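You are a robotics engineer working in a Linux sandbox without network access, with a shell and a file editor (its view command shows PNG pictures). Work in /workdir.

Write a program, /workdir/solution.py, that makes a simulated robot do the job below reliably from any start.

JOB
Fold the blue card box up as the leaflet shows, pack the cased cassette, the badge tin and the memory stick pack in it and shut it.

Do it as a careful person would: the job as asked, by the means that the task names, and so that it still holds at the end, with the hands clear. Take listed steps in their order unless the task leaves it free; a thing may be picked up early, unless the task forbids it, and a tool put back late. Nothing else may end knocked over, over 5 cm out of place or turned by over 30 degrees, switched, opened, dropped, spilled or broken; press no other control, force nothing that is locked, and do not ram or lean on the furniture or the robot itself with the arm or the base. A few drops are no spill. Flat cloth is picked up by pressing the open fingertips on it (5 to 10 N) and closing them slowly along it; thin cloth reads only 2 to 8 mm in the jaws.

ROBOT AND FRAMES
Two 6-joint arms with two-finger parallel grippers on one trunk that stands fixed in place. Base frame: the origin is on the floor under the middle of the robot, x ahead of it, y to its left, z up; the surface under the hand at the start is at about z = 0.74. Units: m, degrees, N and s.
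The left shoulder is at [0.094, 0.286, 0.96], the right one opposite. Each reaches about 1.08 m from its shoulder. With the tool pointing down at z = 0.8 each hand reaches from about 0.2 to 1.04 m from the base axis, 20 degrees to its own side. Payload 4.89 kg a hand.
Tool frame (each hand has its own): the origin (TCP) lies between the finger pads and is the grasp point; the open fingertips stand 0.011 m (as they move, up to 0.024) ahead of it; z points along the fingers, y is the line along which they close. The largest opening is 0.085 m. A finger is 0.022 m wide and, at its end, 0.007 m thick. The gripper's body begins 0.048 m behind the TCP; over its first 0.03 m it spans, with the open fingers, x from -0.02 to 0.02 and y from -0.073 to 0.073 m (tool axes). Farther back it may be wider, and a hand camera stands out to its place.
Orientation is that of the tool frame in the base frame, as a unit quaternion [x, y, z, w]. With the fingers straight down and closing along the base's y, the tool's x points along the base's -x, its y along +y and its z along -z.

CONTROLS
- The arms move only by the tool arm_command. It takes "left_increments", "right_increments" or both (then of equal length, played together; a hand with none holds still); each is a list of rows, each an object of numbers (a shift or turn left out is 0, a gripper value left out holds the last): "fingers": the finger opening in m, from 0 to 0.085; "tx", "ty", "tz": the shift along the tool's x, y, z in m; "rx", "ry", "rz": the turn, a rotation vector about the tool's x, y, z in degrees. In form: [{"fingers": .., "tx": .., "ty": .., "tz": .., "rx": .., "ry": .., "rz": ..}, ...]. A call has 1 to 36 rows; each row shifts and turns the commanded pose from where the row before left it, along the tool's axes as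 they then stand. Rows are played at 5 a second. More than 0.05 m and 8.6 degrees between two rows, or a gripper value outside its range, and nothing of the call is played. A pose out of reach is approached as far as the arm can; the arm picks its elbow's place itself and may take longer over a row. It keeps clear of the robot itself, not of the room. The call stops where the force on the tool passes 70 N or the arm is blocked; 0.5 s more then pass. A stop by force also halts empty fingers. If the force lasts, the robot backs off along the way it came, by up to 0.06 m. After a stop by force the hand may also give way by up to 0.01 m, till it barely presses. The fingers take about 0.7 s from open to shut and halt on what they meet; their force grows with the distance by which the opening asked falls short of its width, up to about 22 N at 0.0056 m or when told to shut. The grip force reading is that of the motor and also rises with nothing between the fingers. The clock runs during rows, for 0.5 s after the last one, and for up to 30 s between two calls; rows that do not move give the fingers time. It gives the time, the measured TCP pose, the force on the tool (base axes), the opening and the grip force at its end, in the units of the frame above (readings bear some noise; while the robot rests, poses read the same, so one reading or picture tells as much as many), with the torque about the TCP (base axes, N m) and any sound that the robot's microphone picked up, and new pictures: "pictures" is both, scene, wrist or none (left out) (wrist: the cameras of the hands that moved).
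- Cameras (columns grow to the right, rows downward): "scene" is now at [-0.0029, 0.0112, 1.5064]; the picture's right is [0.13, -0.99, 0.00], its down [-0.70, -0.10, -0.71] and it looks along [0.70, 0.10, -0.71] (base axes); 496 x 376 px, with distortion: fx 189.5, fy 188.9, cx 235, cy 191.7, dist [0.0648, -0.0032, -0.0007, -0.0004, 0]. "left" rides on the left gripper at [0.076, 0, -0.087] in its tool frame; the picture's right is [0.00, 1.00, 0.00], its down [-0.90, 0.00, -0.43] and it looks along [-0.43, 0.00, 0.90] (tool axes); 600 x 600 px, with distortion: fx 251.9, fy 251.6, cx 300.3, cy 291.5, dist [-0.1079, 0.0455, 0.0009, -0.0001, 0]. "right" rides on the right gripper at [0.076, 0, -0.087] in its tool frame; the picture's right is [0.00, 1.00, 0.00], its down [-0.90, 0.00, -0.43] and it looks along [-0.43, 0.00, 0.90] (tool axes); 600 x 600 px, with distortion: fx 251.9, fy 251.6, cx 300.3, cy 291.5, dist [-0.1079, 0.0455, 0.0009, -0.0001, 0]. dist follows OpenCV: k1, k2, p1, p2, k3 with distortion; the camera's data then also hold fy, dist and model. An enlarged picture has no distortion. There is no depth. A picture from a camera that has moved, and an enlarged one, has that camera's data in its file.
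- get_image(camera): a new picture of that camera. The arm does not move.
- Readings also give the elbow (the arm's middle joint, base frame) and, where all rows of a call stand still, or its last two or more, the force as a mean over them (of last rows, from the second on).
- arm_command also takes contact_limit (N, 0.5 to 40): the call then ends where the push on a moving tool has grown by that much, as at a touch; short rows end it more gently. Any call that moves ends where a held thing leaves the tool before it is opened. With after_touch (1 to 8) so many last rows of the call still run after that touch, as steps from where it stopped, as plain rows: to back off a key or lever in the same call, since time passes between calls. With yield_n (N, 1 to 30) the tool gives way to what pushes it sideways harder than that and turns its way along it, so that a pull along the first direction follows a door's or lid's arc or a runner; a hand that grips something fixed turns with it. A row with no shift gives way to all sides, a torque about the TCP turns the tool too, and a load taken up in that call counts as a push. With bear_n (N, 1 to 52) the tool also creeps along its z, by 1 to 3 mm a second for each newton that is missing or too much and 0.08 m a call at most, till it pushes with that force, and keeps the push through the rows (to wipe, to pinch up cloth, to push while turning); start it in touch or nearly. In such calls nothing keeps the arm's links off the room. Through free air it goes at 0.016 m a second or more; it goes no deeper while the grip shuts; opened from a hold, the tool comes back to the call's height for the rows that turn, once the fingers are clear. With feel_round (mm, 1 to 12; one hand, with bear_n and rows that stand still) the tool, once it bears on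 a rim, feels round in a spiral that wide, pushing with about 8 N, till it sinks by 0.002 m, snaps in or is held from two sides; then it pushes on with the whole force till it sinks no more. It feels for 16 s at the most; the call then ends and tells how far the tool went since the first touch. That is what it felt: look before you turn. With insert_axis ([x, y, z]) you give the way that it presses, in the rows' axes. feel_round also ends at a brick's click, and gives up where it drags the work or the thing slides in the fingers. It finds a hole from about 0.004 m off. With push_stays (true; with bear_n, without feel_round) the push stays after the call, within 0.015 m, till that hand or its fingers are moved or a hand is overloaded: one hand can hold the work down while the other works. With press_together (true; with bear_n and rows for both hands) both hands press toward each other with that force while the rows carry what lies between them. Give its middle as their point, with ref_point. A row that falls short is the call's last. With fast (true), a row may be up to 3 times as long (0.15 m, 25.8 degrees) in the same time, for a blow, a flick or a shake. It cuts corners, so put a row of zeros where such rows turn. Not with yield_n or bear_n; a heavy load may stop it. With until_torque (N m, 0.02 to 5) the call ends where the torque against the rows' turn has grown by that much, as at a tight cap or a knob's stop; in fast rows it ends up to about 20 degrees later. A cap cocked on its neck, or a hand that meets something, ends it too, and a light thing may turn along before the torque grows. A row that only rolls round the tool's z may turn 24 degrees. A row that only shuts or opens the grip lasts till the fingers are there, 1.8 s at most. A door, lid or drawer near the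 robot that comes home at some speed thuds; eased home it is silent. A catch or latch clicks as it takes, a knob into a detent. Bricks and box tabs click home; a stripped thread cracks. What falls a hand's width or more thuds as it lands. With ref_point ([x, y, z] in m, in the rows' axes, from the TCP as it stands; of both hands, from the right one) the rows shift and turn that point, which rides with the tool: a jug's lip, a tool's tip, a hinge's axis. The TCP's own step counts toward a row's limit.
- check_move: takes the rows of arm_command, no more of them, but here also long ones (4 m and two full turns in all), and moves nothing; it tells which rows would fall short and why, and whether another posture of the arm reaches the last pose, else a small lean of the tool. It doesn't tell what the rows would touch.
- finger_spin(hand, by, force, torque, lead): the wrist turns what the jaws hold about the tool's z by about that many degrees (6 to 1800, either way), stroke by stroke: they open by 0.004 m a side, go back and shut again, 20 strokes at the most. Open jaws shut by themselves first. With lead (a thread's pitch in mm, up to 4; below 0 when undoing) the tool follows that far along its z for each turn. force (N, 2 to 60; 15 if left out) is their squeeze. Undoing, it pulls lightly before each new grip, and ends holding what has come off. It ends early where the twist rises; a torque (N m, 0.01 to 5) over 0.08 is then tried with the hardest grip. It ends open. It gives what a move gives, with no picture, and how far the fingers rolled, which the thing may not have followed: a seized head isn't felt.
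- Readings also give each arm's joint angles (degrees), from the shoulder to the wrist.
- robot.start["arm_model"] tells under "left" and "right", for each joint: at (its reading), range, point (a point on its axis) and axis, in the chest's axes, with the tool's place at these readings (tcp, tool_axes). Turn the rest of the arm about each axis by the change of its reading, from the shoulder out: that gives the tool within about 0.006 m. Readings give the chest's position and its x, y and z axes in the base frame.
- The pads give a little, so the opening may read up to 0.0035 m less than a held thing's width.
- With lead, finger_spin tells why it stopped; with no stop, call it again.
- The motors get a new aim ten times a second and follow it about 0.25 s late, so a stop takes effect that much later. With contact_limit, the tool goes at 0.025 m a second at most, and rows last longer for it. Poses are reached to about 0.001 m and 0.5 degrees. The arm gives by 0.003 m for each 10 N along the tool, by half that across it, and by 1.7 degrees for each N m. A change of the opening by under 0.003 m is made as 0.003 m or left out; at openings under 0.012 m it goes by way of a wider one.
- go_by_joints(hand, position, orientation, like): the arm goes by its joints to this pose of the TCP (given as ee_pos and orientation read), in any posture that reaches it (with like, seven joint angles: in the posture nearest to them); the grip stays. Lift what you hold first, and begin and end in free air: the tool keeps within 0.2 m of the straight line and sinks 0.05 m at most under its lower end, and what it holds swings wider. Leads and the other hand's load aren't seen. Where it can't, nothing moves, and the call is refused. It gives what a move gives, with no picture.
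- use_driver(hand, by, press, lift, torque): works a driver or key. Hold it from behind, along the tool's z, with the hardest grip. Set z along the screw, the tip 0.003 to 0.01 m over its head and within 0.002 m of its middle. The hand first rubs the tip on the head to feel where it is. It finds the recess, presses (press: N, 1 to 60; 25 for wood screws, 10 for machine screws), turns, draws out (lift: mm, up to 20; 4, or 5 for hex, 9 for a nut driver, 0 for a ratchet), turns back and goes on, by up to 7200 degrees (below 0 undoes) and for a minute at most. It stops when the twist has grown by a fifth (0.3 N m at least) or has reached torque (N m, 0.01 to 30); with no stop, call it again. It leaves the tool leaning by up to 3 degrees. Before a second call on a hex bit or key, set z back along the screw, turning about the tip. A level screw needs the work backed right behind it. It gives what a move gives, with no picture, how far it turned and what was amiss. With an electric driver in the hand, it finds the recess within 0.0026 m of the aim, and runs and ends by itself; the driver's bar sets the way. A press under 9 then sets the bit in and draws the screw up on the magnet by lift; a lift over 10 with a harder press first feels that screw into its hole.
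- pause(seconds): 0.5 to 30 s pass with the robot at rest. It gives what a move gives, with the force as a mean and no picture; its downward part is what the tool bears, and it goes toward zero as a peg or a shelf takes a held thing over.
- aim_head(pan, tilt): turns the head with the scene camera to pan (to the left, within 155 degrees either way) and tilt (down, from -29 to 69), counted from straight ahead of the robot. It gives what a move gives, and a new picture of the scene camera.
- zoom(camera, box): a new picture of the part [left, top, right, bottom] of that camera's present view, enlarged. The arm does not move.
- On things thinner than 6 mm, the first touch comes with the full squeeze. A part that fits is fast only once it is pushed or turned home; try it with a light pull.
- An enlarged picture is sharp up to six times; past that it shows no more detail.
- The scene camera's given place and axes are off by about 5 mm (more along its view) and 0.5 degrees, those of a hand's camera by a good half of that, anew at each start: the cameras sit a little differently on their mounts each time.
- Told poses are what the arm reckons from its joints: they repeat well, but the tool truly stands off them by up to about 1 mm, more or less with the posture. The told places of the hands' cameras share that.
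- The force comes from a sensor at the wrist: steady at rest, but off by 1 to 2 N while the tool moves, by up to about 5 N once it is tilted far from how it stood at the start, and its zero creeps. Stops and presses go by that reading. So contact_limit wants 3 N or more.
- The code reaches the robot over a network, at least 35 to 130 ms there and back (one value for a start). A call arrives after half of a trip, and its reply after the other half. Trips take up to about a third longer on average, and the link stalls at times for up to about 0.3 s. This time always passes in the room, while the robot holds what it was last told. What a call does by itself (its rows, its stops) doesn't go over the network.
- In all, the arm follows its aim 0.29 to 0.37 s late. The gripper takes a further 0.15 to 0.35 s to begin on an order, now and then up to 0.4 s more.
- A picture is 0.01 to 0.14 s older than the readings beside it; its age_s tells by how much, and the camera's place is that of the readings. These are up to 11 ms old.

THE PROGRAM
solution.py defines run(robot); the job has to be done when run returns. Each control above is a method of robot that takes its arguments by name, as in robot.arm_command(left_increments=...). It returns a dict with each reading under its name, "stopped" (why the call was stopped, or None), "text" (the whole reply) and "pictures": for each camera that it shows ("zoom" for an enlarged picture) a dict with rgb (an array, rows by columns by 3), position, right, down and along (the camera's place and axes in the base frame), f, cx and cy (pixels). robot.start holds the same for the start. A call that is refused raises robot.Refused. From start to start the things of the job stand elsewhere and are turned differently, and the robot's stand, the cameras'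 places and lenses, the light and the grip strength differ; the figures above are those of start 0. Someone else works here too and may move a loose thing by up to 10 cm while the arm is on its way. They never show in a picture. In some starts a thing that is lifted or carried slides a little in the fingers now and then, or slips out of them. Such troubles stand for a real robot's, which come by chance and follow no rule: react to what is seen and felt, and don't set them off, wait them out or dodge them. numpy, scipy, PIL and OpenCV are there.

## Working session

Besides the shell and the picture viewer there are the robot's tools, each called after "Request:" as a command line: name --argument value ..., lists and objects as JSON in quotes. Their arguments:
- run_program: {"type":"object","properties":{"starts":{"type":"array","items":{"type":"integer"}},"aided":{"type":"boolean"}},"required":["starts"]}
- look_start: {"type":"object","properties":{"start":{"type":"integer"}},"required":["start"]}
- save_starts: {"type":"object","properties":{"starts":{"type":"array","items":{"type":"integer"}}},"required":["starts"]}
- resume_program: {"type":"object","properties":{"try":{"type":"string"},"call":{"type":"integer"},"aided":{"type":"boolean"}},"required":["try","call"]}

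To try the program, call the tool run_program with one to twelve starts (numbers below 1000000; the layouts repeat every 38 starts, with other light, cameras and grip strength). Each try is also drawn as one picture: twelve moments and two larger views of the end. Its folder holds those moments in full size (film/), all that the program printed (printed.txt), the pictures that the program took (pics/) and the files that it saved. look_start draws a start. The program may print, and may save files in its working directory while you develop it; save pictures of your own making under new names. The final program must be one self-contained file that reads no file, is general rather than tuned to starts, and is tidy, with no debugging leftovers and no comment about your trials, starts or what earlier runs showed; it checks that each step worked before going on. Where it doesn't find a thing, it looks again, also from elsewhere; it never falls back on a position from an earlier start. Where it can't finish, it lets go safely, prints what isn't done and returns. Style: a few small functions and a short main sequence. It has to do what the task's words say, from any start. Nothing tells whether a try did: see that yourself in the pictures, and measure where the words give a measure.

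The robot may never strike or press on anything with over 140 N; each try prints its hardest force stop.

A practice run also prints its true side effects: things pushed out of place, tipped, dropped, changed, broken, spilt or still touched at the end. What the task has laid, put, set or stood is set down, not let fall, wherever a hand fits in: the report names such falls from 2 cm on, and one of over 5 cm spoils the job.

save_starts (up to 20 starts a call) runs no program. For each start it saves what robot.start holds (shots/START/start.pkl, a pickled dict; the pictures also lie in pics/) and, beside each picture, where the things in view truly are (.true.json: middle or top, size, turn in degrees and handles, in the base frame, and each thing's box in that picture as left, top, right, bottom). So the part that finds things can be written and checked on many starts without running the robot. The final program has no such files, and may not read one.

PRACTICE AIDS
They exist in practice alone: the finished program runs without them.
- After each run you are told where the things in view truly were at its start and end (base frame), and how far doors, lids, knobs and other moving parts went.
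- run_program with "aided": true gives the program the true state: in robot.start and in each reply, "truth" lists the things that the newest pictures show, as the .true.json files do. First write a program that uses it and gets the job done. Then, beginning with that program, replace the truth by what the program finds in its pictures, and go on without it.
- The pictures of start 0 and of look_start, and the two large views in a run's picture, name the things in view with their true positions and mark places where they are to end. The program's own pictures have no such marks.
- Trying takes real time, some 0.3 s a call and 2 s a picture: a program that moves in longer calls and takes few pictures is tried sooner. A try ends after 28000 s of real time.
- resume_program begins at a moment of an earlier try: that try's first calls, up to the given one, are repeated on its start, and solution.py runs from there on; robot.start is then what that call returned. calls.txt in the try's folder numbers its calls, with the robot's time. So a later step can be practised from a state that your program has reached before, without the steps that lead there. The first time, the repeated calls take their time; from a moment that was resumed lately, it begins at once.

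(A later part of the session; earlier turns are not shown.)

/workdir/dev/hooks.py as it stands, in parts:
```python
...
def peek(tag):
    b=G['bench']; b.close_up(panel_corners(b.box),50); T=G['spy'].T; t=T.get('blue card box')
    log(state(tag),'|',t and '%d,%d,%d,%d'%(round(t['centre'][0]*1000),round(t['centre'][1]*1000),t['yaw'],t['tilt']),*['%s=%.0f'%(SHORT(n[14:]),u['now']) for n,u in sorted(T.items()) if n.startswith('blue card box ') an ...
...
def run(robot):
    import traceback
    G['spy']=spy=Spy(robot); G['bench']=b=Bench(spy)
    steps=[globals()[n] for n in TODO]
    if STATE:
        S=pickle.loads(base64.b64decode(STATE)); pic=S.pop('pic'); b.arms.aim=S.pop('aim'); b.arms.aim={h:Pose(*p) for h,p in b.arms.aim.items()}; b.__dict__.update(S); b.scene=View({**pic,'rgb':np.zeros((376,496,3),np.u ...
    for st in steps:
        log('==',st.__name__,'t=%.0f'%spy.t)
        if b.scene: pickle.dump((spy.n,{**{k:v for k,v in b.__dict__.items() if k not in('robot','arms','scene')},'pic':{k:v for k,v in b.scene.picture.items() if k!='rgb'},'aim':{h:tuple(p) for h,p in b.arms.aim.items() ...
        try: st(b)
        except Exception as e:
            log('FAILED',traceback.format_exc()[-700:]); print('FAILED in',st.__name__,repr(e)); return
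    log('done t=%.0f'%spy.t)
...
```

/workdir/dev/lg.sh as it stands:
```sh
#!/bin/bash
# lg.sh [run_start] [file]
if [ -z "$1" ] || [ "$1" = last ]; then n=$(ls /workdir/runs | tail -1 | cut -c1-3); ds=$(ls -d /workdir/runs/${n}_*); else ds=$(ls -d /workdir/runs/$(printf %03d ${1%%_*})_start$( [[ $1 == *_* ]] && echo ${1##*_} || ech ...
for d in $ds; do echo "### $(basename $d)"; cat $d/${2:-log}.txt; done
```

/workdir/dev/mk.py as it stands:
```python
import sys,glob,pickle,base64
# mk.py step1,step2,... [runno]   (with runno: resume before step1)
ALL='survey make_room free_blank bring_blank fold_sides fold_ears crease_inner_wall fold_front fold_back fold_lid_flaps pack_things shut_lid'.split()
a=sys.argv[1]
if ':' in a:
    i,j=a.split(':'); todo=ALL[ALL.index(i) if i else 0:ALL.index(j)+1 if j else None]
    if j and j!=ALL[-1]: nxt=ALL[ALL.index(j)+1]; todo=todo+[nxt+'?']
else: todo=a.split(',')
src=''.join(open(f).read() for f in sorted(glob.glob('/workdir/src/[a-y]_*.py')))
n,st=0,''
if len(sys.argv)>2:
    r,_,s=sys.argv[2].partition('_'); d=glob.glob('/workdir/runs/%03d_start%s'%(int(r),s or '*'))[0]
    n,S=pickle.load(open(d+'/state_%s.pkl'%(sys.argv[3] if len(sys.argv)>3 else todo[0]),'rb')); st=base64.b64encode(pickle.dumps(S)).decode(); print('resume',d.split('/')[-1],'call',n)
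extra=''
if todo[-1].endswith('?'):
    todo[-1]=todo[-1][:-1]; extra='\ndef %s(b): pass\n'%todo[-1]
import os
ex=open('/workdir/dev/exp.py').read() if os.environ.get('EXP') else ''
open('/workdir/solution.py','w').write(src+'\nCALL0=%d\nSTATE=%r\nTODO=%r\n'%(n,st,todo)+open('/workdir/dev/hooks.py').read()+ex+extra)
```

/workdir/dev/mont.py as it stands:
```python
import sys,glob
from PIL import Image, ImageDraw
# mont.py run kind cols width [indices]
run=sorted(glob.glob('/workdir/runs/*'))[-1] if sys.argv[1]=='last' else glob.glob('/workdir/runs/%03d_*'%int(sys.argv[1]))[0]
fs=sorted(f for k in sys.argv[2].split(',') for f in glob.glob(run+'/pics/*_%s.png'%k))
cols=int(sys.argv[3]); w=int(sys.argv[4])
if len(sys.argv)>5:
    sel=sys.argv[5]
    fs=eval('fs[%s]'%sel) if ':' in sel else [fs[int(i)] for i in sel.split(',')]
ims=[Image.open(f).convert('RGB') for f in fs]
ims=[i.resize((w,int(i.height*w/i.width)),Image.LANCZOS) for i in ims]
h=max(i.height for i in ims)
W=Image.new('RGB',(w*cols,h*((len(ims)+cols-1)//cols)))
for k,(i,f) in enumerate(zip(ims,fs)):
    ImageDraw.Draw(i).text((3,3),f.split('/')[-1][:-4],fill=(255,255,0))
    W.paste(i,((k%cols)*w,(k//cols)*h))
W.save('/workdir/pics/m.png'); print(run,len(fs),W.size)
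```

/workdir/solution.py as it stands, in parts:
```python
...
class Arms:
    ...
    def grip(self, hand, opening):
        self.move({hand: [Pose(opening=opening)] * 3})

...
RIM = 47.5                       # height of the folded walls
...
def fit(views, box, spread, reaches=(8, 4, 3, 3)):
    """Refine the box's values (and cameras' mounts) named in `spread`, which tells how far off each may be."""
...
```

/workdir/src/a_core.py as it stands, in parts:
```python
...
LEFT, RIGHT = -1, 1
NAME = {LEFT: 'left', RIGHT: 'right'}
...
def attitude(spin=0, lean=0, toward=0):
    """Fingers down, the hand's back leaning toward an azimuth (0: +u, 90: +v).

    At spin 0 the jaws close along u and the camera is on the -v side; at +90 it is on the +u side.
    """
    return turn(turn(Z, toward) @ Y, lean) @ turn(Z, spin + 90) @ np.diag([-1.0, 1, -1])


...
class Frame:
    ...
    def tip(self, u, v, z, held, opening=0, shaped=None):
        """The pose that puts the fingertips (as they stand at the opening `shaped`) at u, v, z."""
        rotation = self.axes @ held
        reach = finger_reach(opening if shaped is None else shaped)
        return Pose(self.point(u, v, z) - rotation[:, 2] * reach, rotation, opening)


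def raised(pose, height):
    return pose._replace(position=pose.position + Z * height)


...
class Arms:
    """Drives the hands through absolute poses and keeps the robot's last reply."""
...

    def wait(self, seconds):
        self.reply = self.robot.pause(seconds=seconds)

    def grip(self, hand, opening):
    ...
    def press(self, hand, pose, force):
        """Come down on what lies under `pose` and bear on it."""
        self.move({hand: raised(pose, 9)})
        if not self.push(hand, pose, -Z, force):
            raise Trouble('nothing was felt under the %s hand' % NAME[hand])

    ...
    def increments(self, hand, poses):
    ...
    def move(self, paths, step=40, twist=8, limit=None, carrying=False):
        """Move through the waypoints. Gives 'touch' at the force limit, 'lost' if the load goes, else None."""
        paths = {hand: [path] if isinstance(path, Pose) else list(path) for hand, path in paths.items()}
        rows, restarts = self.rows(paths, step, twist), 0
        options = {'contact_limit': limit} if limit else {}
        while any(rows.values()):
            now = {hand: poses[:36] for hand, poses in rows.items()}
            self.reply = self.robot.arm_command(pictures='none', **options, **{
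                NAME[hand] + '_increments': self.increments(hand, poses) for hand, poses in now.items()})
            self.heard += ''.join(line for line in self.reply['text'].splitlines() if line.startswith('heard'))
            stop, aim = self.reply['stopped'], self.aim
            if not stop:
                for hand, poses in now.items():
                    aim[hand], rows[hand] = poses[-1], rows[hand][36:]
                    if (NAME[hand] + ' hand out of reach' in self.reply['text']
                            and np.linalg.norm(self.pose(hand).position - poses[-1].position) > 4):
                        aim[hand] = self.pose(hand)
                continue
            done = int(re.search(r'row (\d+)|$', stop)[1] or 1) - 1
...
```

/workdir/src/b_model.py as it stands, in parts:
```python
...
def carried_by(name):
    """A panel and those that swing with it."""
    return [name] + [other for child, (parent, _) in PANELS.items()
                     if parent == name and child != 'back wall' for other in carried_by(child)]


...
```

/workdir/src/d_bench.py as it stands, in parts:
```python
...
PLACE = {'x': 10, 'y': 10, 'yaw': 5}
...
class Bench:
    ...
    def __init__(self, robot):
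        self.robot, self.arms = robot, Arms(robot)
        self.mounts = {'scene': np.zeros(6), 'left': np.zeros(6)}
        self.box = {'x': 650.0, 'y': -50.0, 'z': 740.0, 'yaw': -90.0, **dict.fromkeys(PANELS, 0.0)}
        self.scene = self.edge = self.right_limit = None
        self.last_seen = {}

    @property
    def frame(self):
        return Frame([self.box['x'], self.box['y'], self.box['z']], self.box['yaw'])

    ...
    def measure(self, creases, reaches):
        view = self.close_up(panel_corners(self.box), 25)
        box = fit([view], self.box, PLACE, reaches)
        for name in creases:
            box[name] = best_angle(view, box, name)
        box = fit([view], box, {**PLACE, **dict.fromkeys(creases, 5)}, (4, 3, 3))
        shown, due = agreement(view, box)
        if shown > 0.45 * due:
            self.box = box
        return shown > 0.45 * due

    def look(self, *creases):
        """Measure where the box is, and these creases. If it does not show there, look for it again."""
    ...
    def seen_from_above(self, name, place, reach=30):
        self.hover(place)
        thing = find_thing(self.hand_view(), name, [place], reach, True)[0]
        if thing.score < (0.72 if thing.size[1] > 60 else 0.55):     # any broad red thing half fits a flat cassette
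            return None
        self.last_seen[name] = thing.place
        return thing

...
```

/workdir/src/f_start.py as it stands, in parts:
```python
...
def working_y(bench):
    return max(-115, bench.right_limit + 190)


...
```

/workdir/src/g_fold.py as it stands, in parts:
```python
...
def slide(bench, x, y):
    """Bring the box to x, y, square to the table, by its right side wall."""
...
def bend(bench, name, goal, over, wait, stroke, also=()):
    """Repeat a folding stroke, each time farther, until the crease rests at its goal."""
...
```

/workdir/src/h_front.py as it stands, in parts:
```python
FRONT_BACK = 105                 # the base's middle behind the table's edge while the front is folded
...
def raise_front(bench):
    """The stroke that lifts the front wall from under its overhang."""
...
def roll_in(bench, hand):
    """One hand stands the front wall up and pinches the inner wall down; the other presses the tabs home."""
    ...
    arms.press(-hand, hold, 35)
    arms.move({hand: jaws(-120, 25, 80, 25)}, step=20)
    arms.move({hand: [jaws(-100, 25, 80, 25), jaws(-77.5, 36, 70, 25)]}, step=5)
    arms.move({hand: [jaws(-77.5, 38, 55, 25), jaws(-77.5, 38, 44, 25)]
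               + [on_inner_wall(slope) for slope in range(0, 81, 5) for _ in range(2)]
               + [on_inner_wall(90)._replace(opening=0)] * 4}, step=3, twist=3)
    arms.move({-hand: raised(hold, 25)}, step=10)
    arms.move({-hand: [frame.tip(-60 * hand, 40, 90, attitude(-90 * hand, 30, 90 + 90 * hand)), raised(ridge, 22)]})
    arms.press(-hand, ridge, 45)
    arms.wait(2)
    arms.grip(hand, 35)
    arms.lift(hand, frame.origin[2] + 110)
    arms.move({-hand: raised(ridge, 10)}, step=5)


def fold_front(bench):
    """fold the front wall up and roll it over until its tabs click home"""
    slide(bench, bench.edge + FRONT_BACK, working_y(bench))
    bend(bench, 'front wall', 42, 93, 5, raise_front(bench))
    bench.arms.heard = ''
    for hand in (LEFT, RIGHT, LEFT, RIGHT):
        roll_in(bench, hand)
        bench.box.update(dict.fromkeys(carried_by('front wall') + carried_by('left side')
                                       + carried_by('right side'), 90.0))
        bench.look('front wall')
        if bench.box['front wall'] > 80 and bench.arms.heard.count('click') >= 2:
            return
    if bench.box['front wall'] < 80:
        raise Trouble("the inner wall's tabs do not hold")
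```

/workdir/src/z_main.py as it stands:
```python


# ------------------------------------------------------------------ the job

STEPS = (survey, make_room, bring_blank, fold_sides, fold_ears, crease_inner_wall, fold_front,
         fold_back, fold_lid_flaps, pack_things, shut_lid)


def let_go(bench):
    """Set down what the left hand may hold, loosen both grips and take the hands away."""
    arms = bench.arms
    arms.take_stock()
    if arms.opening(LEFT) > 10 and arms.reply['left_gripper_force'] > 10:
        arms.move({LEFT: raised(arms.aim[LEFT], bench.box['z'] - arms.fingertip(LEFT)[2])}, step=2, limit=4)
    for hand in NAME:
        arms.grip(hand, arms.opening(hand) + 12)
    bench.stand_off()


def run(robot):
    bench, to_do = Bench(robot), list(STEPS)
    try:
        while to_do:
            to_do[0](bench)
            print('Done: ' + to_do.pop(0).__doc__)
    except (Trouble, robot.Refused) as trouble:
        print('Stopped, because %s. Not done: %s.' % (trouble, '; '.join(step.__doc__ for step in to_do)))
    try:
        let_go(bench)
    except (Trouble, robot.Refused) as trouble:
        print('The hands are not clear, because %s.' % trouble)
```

```bash
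cd /workdir; python3 - <<'E'
p='src/a_core.py'; s=open(p).read()
s=s.replace('''    def wait(self, seconds):
        self.reply = self.robot.pause(seconds=seconds)
''','''    def note(self, reply):
        self.reply = reply
        self.heard += ''.join(line for line in reply['text'].splitlines() if line.startswith('heard'))

    def wait(self, seconds):
        self.note(self.robot.pause(seconds=seconds))
''')
s=s.replace('''            self.reply = self.robot.arm_command(pictures='none', **options, **{
                NAME[hand] + '_increments': self.increments(hand, poses) for hand, poses in now.items()})
            self.heard += ''.join(line for line in self.reply['text'].splitlines() if line.startswith('heard'))
''','''            self.note(self.robot.arm_command(pictures='none', **options, **{
                NAME[hand] + '_increments': self.increments(hand, poses) for hand, poses in now.items()}))
''')
open(p,'w').write(s)
p='src/d_bench.py'; s=open(p).read()
s=s.replace("if thing.score < (0.72 if thing.size[1] > 60 else 0.55):","if thing.score < (0.69 if thing.size[1] > 60 else 0.6):")
s=s.replace('''        self.last_seen = {}
''','''        self.last_seen = {}
        self.slack = {**PLACE, 'scene': (1, 1, 12, 1, 1, 1)}     # what a measurement may change, and how far
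''')
s=s.replace("box = fit([view], self.box, PLACE, reaches)","box = fit([view], self.box, self.slack, reaches)")
s=s.replace("box = fit([view], box, {**PLACE, **dict.fromkeys(creases, 5)}","box = fit([view], box, {**self.slack, **dict.fromkeys(creases, 5)}")
s=s.replace('''                self.box = box
                return
            self.mounts.update(before)''','''                self.box, self.slack = box, PLACE
                return
            self.mounts.update(before)''')
open(p,'w').write(s)
s=open('dev/hooks.py').read()
s=s.replace("b.__dict__.update(S);","b.slack=PLACE; b.__dict__.update(S);")
open('dev/hooks.py','w').write(s)
E
cat > dev/exp.py <<'E'
G['show']=('wt','iw','fw')
_roll=roll_in
def exp(bench):
    arms=bench.arms; hand=LEFT
    slide(bench, bench.edge + FRONT_BACK, working_y(bench))
    bend(bench, 'front wall', 42, 93, 5, raise_front(bench))
    _p=Arms.press
    def pr(a,h,pose,f):
        peek('before'); _p(a,h,pose,f); peek('pressed')
    Arms.press=pr
    _l=Arms.lift
    def li(a,*x):
        peek('opened'); _l(a,*x)
    Arms.lift=li
    roll_in(bench,hand); Arms.lift=_l; Arms.press=_p
    peek('released')
    bench.box.update(dict.fromkeys(carried_by('front wall') + carried_by('left side') + carried_by('right side'), 90.0))
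    bench.look(); frame=bench.frame
    for u,v,f,w in ((0,-73,55,1),(0,-66,55,1),(0,-66,55,20),(-50,-66,55,1)):
        ridge=frame.tip(u,v,48.5,attitude(0,0,0))
        arms.move({RIGHT:raised(ridge,40)}); arms.press(RIGHT,ridge,f); arms.wait(w); peek('pressed %d %d'%(u,v))
        arms.move({RIGHT:raised(ridge,40)},step=5); arms.wait(5); peek('released')
E
EXP=1 python3 dev/mk.py exp 45_4 fold_front
```

```text
resume 045_start4 call 253
```

Request:
resume_program --try "045_start4" --call 253 --aided true

```text
start 4: the program ran to its end; ended at 708 s after 85 calls; force stops 0; side effects: none; picture: runs/047_start4/film.png
truly, at the start (base frame, m): blue card box middle [0.625, -0.088, 0.741], turned -114.0 degrees; cased cassette middle [0.689, 0.101, 0.775], turned 11.0 degrees; blue card box inside top [0.627, -0.089, 0.743], turned -114.0 degrees; badge tin middle [0.451, 0.063, 0.749], turned -107.0 degrees; memory stick pack middle [0.63, 0.174, 0.748], turned 13.0 degrees; blue card box right back ear middle [0.666, -0.237, 0.741], turned to 0.0 degrees (shut 90.0, open 0.0); blue card box right side middle [0.576, -0.197, 0.741], turned to 0.0 degrees (shut 90.0, open 0.0); cover nut middle [0.654, 0.39, 0.855], turned -90.0 degrees; tape echo mix knob middle [0.6, 0.306, 0.778], turned to 135.0 degrees (shut 0.0, open 270.0); blue card box back wall middle [0.716, -0.129, 0.741], turned to -0.0 degrees (shut 90.0, open 0.0); blue card box right lid wing middle [0.759, -0.268, 0.741], turned to 0.0 degrees (shut 90.0, open 0.0); blue card box right front ear middle [0.483, -0.155, 0.741], turned to -0.0 degrees (shut 90.0, open 0.0); head cover middle [0.654, 0.39, 0.827], turned -90.0 degrees; tape echo repeat knob middle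 [0.6, 0.348, 0.778], turned to 135.0 degrees (shut 0.0, open 270.0); blue card box lid middle [0.801, -0.167, 0.741], turned to 0.0 degrees (shut 90.0, open 0.0); blue card box front wall middle [0.535, -0.047, 0.741], turned to -0.0 degrees (shut 90.0, open 0.0)
truly, at the end (base frame, m): blue card box middle [0.529, -0.113, 0.741], turned -90.0 degrees; cased cassette middle [0.489, 0.33, 0.775], turned 0.0 degrees; blue card box inside top [0.531, -0.113, 0.743], turned -90.0 degrees; badge tin middle [0.49, 0.237, 0.749], turned -107.0 degrees; memory stick pack middle [0.63, 0.174, 0.748], turned 13.0 degrees; blue card box wall top middle [0.456, -0.113, 0.787], turned to 89.8 degrees (shut 90.0, open 0.0); blue card box left front ear middle [0.456, -0.045, 0.764], turned to 89.6 degrees (shut 90.0, open 0.0); blue card box inner wall middle [0.46, -0.113, 0.764], turned to 89.3 degrees (shut 90.0, open 0.0); blue card box front wall middle [0.452, -0.113, 0.764], turned to 89.4 degrees (shut 90.0, open 0.0); blue card box left side middle [0.529, -0.016, 0.764], turned to 89.4 degrees (shut 90.0, open 0.0); blue card box right front ear middle [0.456, -0.181, 0.764], turned to 89.6 degrees (shut 90.0, open 0.0); blue card box left back ear middle [0.603, -0.042, 0.764], turned to 89.2 degrees (shut 90.0, open 0.0); blue card box right side middle [0.529, -0.21, 0.764], turned to 89.4 degrees (shut 90.0, open 0.0); blue card box right back ear middle [0.603, -0.184, 0.764], turned to 88.1 degrees (shut 90.0, open 0.0); blue card box back wall middle [0.628, -0.113, 0.742], turned to 0.0 degrees (shut 90.0, open 0.0); tape echo mix knob middle [0.6, 0.306, 0.778], turned to 135.0 degrees (shut 0.0, open 270.0)
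truly, parts that move: blue card box right back ear turns from 90 (shut) to 0 (open) degrees: 0 at the start, -18.1 to 157.8 on the way, 88.1 at the end; blue card box right side turns from 90 (shut) to 0 (open) degrees: 0 at the start, 0 to 142.5 on the way, 89.4 at the end; tape echo mix knob turns from 0 (shut) to 270 (open) degrees: 135 at the start, 135 to 135 on the way, 135 at the end; blue card box back wall turns from 90 (shut) to 0 (open) degrees: -0 at the start, -0.5 to 0.3 on the way, 0 at the end; blue card box right lid wing turns from 90 (shut) to 0 (open) degrees: 0 at the start, 0 to 0.4 on the way, 0.3 at the end; blue card box right front ear turns from 90 (shut) to 0 (open) degrees: -0 at the start, -18.2 to 153.7 on the way, 89.6 at the end; tape echo repeat knob turns from 0 (shut) to 270 (open) degrees: 135 at the start, 135 to 135 on the way, 135 at the end; blue card box lid turns from 90 (shut) to 0 (open) degrees: 0 at the start, -0.2 to 0.1 on the way, -0 at the end
```

```bash
cd /workdir; dev/lg.sh last | grep -v "held thing left"; python3 dev/mont.py last zoom 3 460 -9:
```

```text
### 047_start4
253 == exp t=0
260 look 0.87 525.3,-116.3,-90.4 T(526,-115,-90,0) rfe=89/84 rbe=95/88
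274 look 0.87 526.4,-116.7,-90.5 T(527,-115,-90,0) fw=50 rbe=95/88
276 before L[-14,-88,106]F[-2,-1,-1]w80 R[15,55,91]F[-0,1,3]w0 | 527,-115,-90,0 fw=50 iw=88 wt=1
281 pressed L[-15,-88,107]F[-1,-1,-1]w80 R[15,55,4]F[1,-8,37]w0 | 527,-115,-90,0 fw=50 iw=88 wt=1
288 before L[-15,-73,14]F[-2,-0,8]w9 R[65,-74,76]F[0,0,2]w0 | 527,-115,-90,0 fw=91 iw=121 wt=59
292 pressed L[-15,-73,14]F[-1,2,6]w9 R[65,-73,54]F[2,-9,47]w0 | 527,-115,-90,0 fw=91 iw=119 wt=60
294    heard: click, click
295 opened L[-15,-73,16]F[-1,-1,0]w35 R[65,-72,52]F[2,-4,43]w0 | 527,-114,-90,0 fw=91 iw=99 wt=80
298 released L[-15,-74,110]F[-1,-1,0]w35 R[64,-74,63]F[1,1,2]w0 | 528,-114,-90,0 fw=89 iw=99 wt=80
302 look 0.77 527.0,-116.1,-90.0 T(528,-114,-90,0)
308 pressed 0 -73 L[-258,-2,170]F[-2,-0,-1]w0 R[-0,-70,46]F[5,-8,52]w0 | 528,-114,-90,0 fw=91 iw=91 wt=90
311 released L[-258,-1,170]F[-2,-0,-0]w0 R[-0,-72,87]F[-0,1,0]w0 | 528,-114,-90,0 fw=89 iw=91 wt=88
317 pressed 0 -66 L[-258,-2,170]F[-2,-0,-0]w0 R[0,-63,46]F[5,-6,52]w0 | 528,-114,-90,0 fw=91 iw=90 wt=90
320 released L[-258,-1,169]F[-2,0,-0]w0 R[0,-65,87]F[-0,1,-0]w0 | 528,-114,-90,0 fw=89 iw=90 wt=89
326 pressed 0 -66 L[-258,-2,170]F[-1,0,-0]w0 R[-1,-63,46]F[2,-4,51]w0 | 529,-113,-90,0 fw=91 iw=90 wt=91
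329 released L[-258,-1,170]F[-1,0,0]w0 R[0,-65,86]F[-0,0,0]w0 | 529,-113,-90,0 fw=89 iw=90 wt=90
335 pressed -50 -66 L[-258,-2,170]F[-1,0,1]w0 R[-50,-64,46]F[7,-7,53]w0 | 529,-113,-90,0 fw=91 iw=89 wt=91
338 released L[-258,-1,170]F[-1,0,1]w0 R[-50,-65,86]F[-1,1,-0]w0 | 529,-113,-90,0 fw=89 iw=89 wt=90
338 done t=708
/workdir/runs/047_start4 9 (1380, 1041)
```

```bash
cd /workdir; python3 - <<'E'
p='src/h_front.py'; s=open(p).read()
s=s.replace('''    arms.press(-hand, ridge, 45)
    arms.wait(2)
    arms.grip(hand, 35)
''','''    arms.press(-hand, ridge, 45)
    arms.grip(hand, 35)
''')
s=s.replace('''def fold_front(bench):''','''def press_ridge(bench):
    """Press the wall top level above both tabs."""
    for u in (-45, 45):
        ridge = bench.frame.tip(u, -70, RIM + 1, attitude(0))
        bench.arms.move({RIGHT: raised(ridge, 30)})
        bench.arms.press(RIGHT, ridge, 52)
        bench.arms.move({RIGHT: raised(ridge, 15)}, step=5)


def fold_front(bench):''')
s=s.replace('''        if bench.box['front wall'] > 80 and bench.arms.heard.count('click') >= 2:
            return
''','''        if bench.box['front wall'] > 80:
            press_ridge(bench)
            if bench.arms.heard.count('click') >= 2:
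                return bench.look()
''')
open(p,'w').write(s)
E
cat > dev/all.sh <<'E'
#!/bin/bash
cd /workdir; python3 dev/mk.py $(sed -n '/^STEPS/,/)/p' src/z_main.py | tr -d '\n ' | sed 's/STEPS=(//; s/)//')
E
chmod +x dev/all.sh; dev/all.sh; grep TODO= solution.py
```

```text
TODO=['survey', 'make_room', 'bring_blank', 'fold_sides', 'fold_ears', 'crease_inner_wall', 'fold_front', 'fold_back', 'fold_lid_flaps', 'pack_things', 'shut_lid']
```

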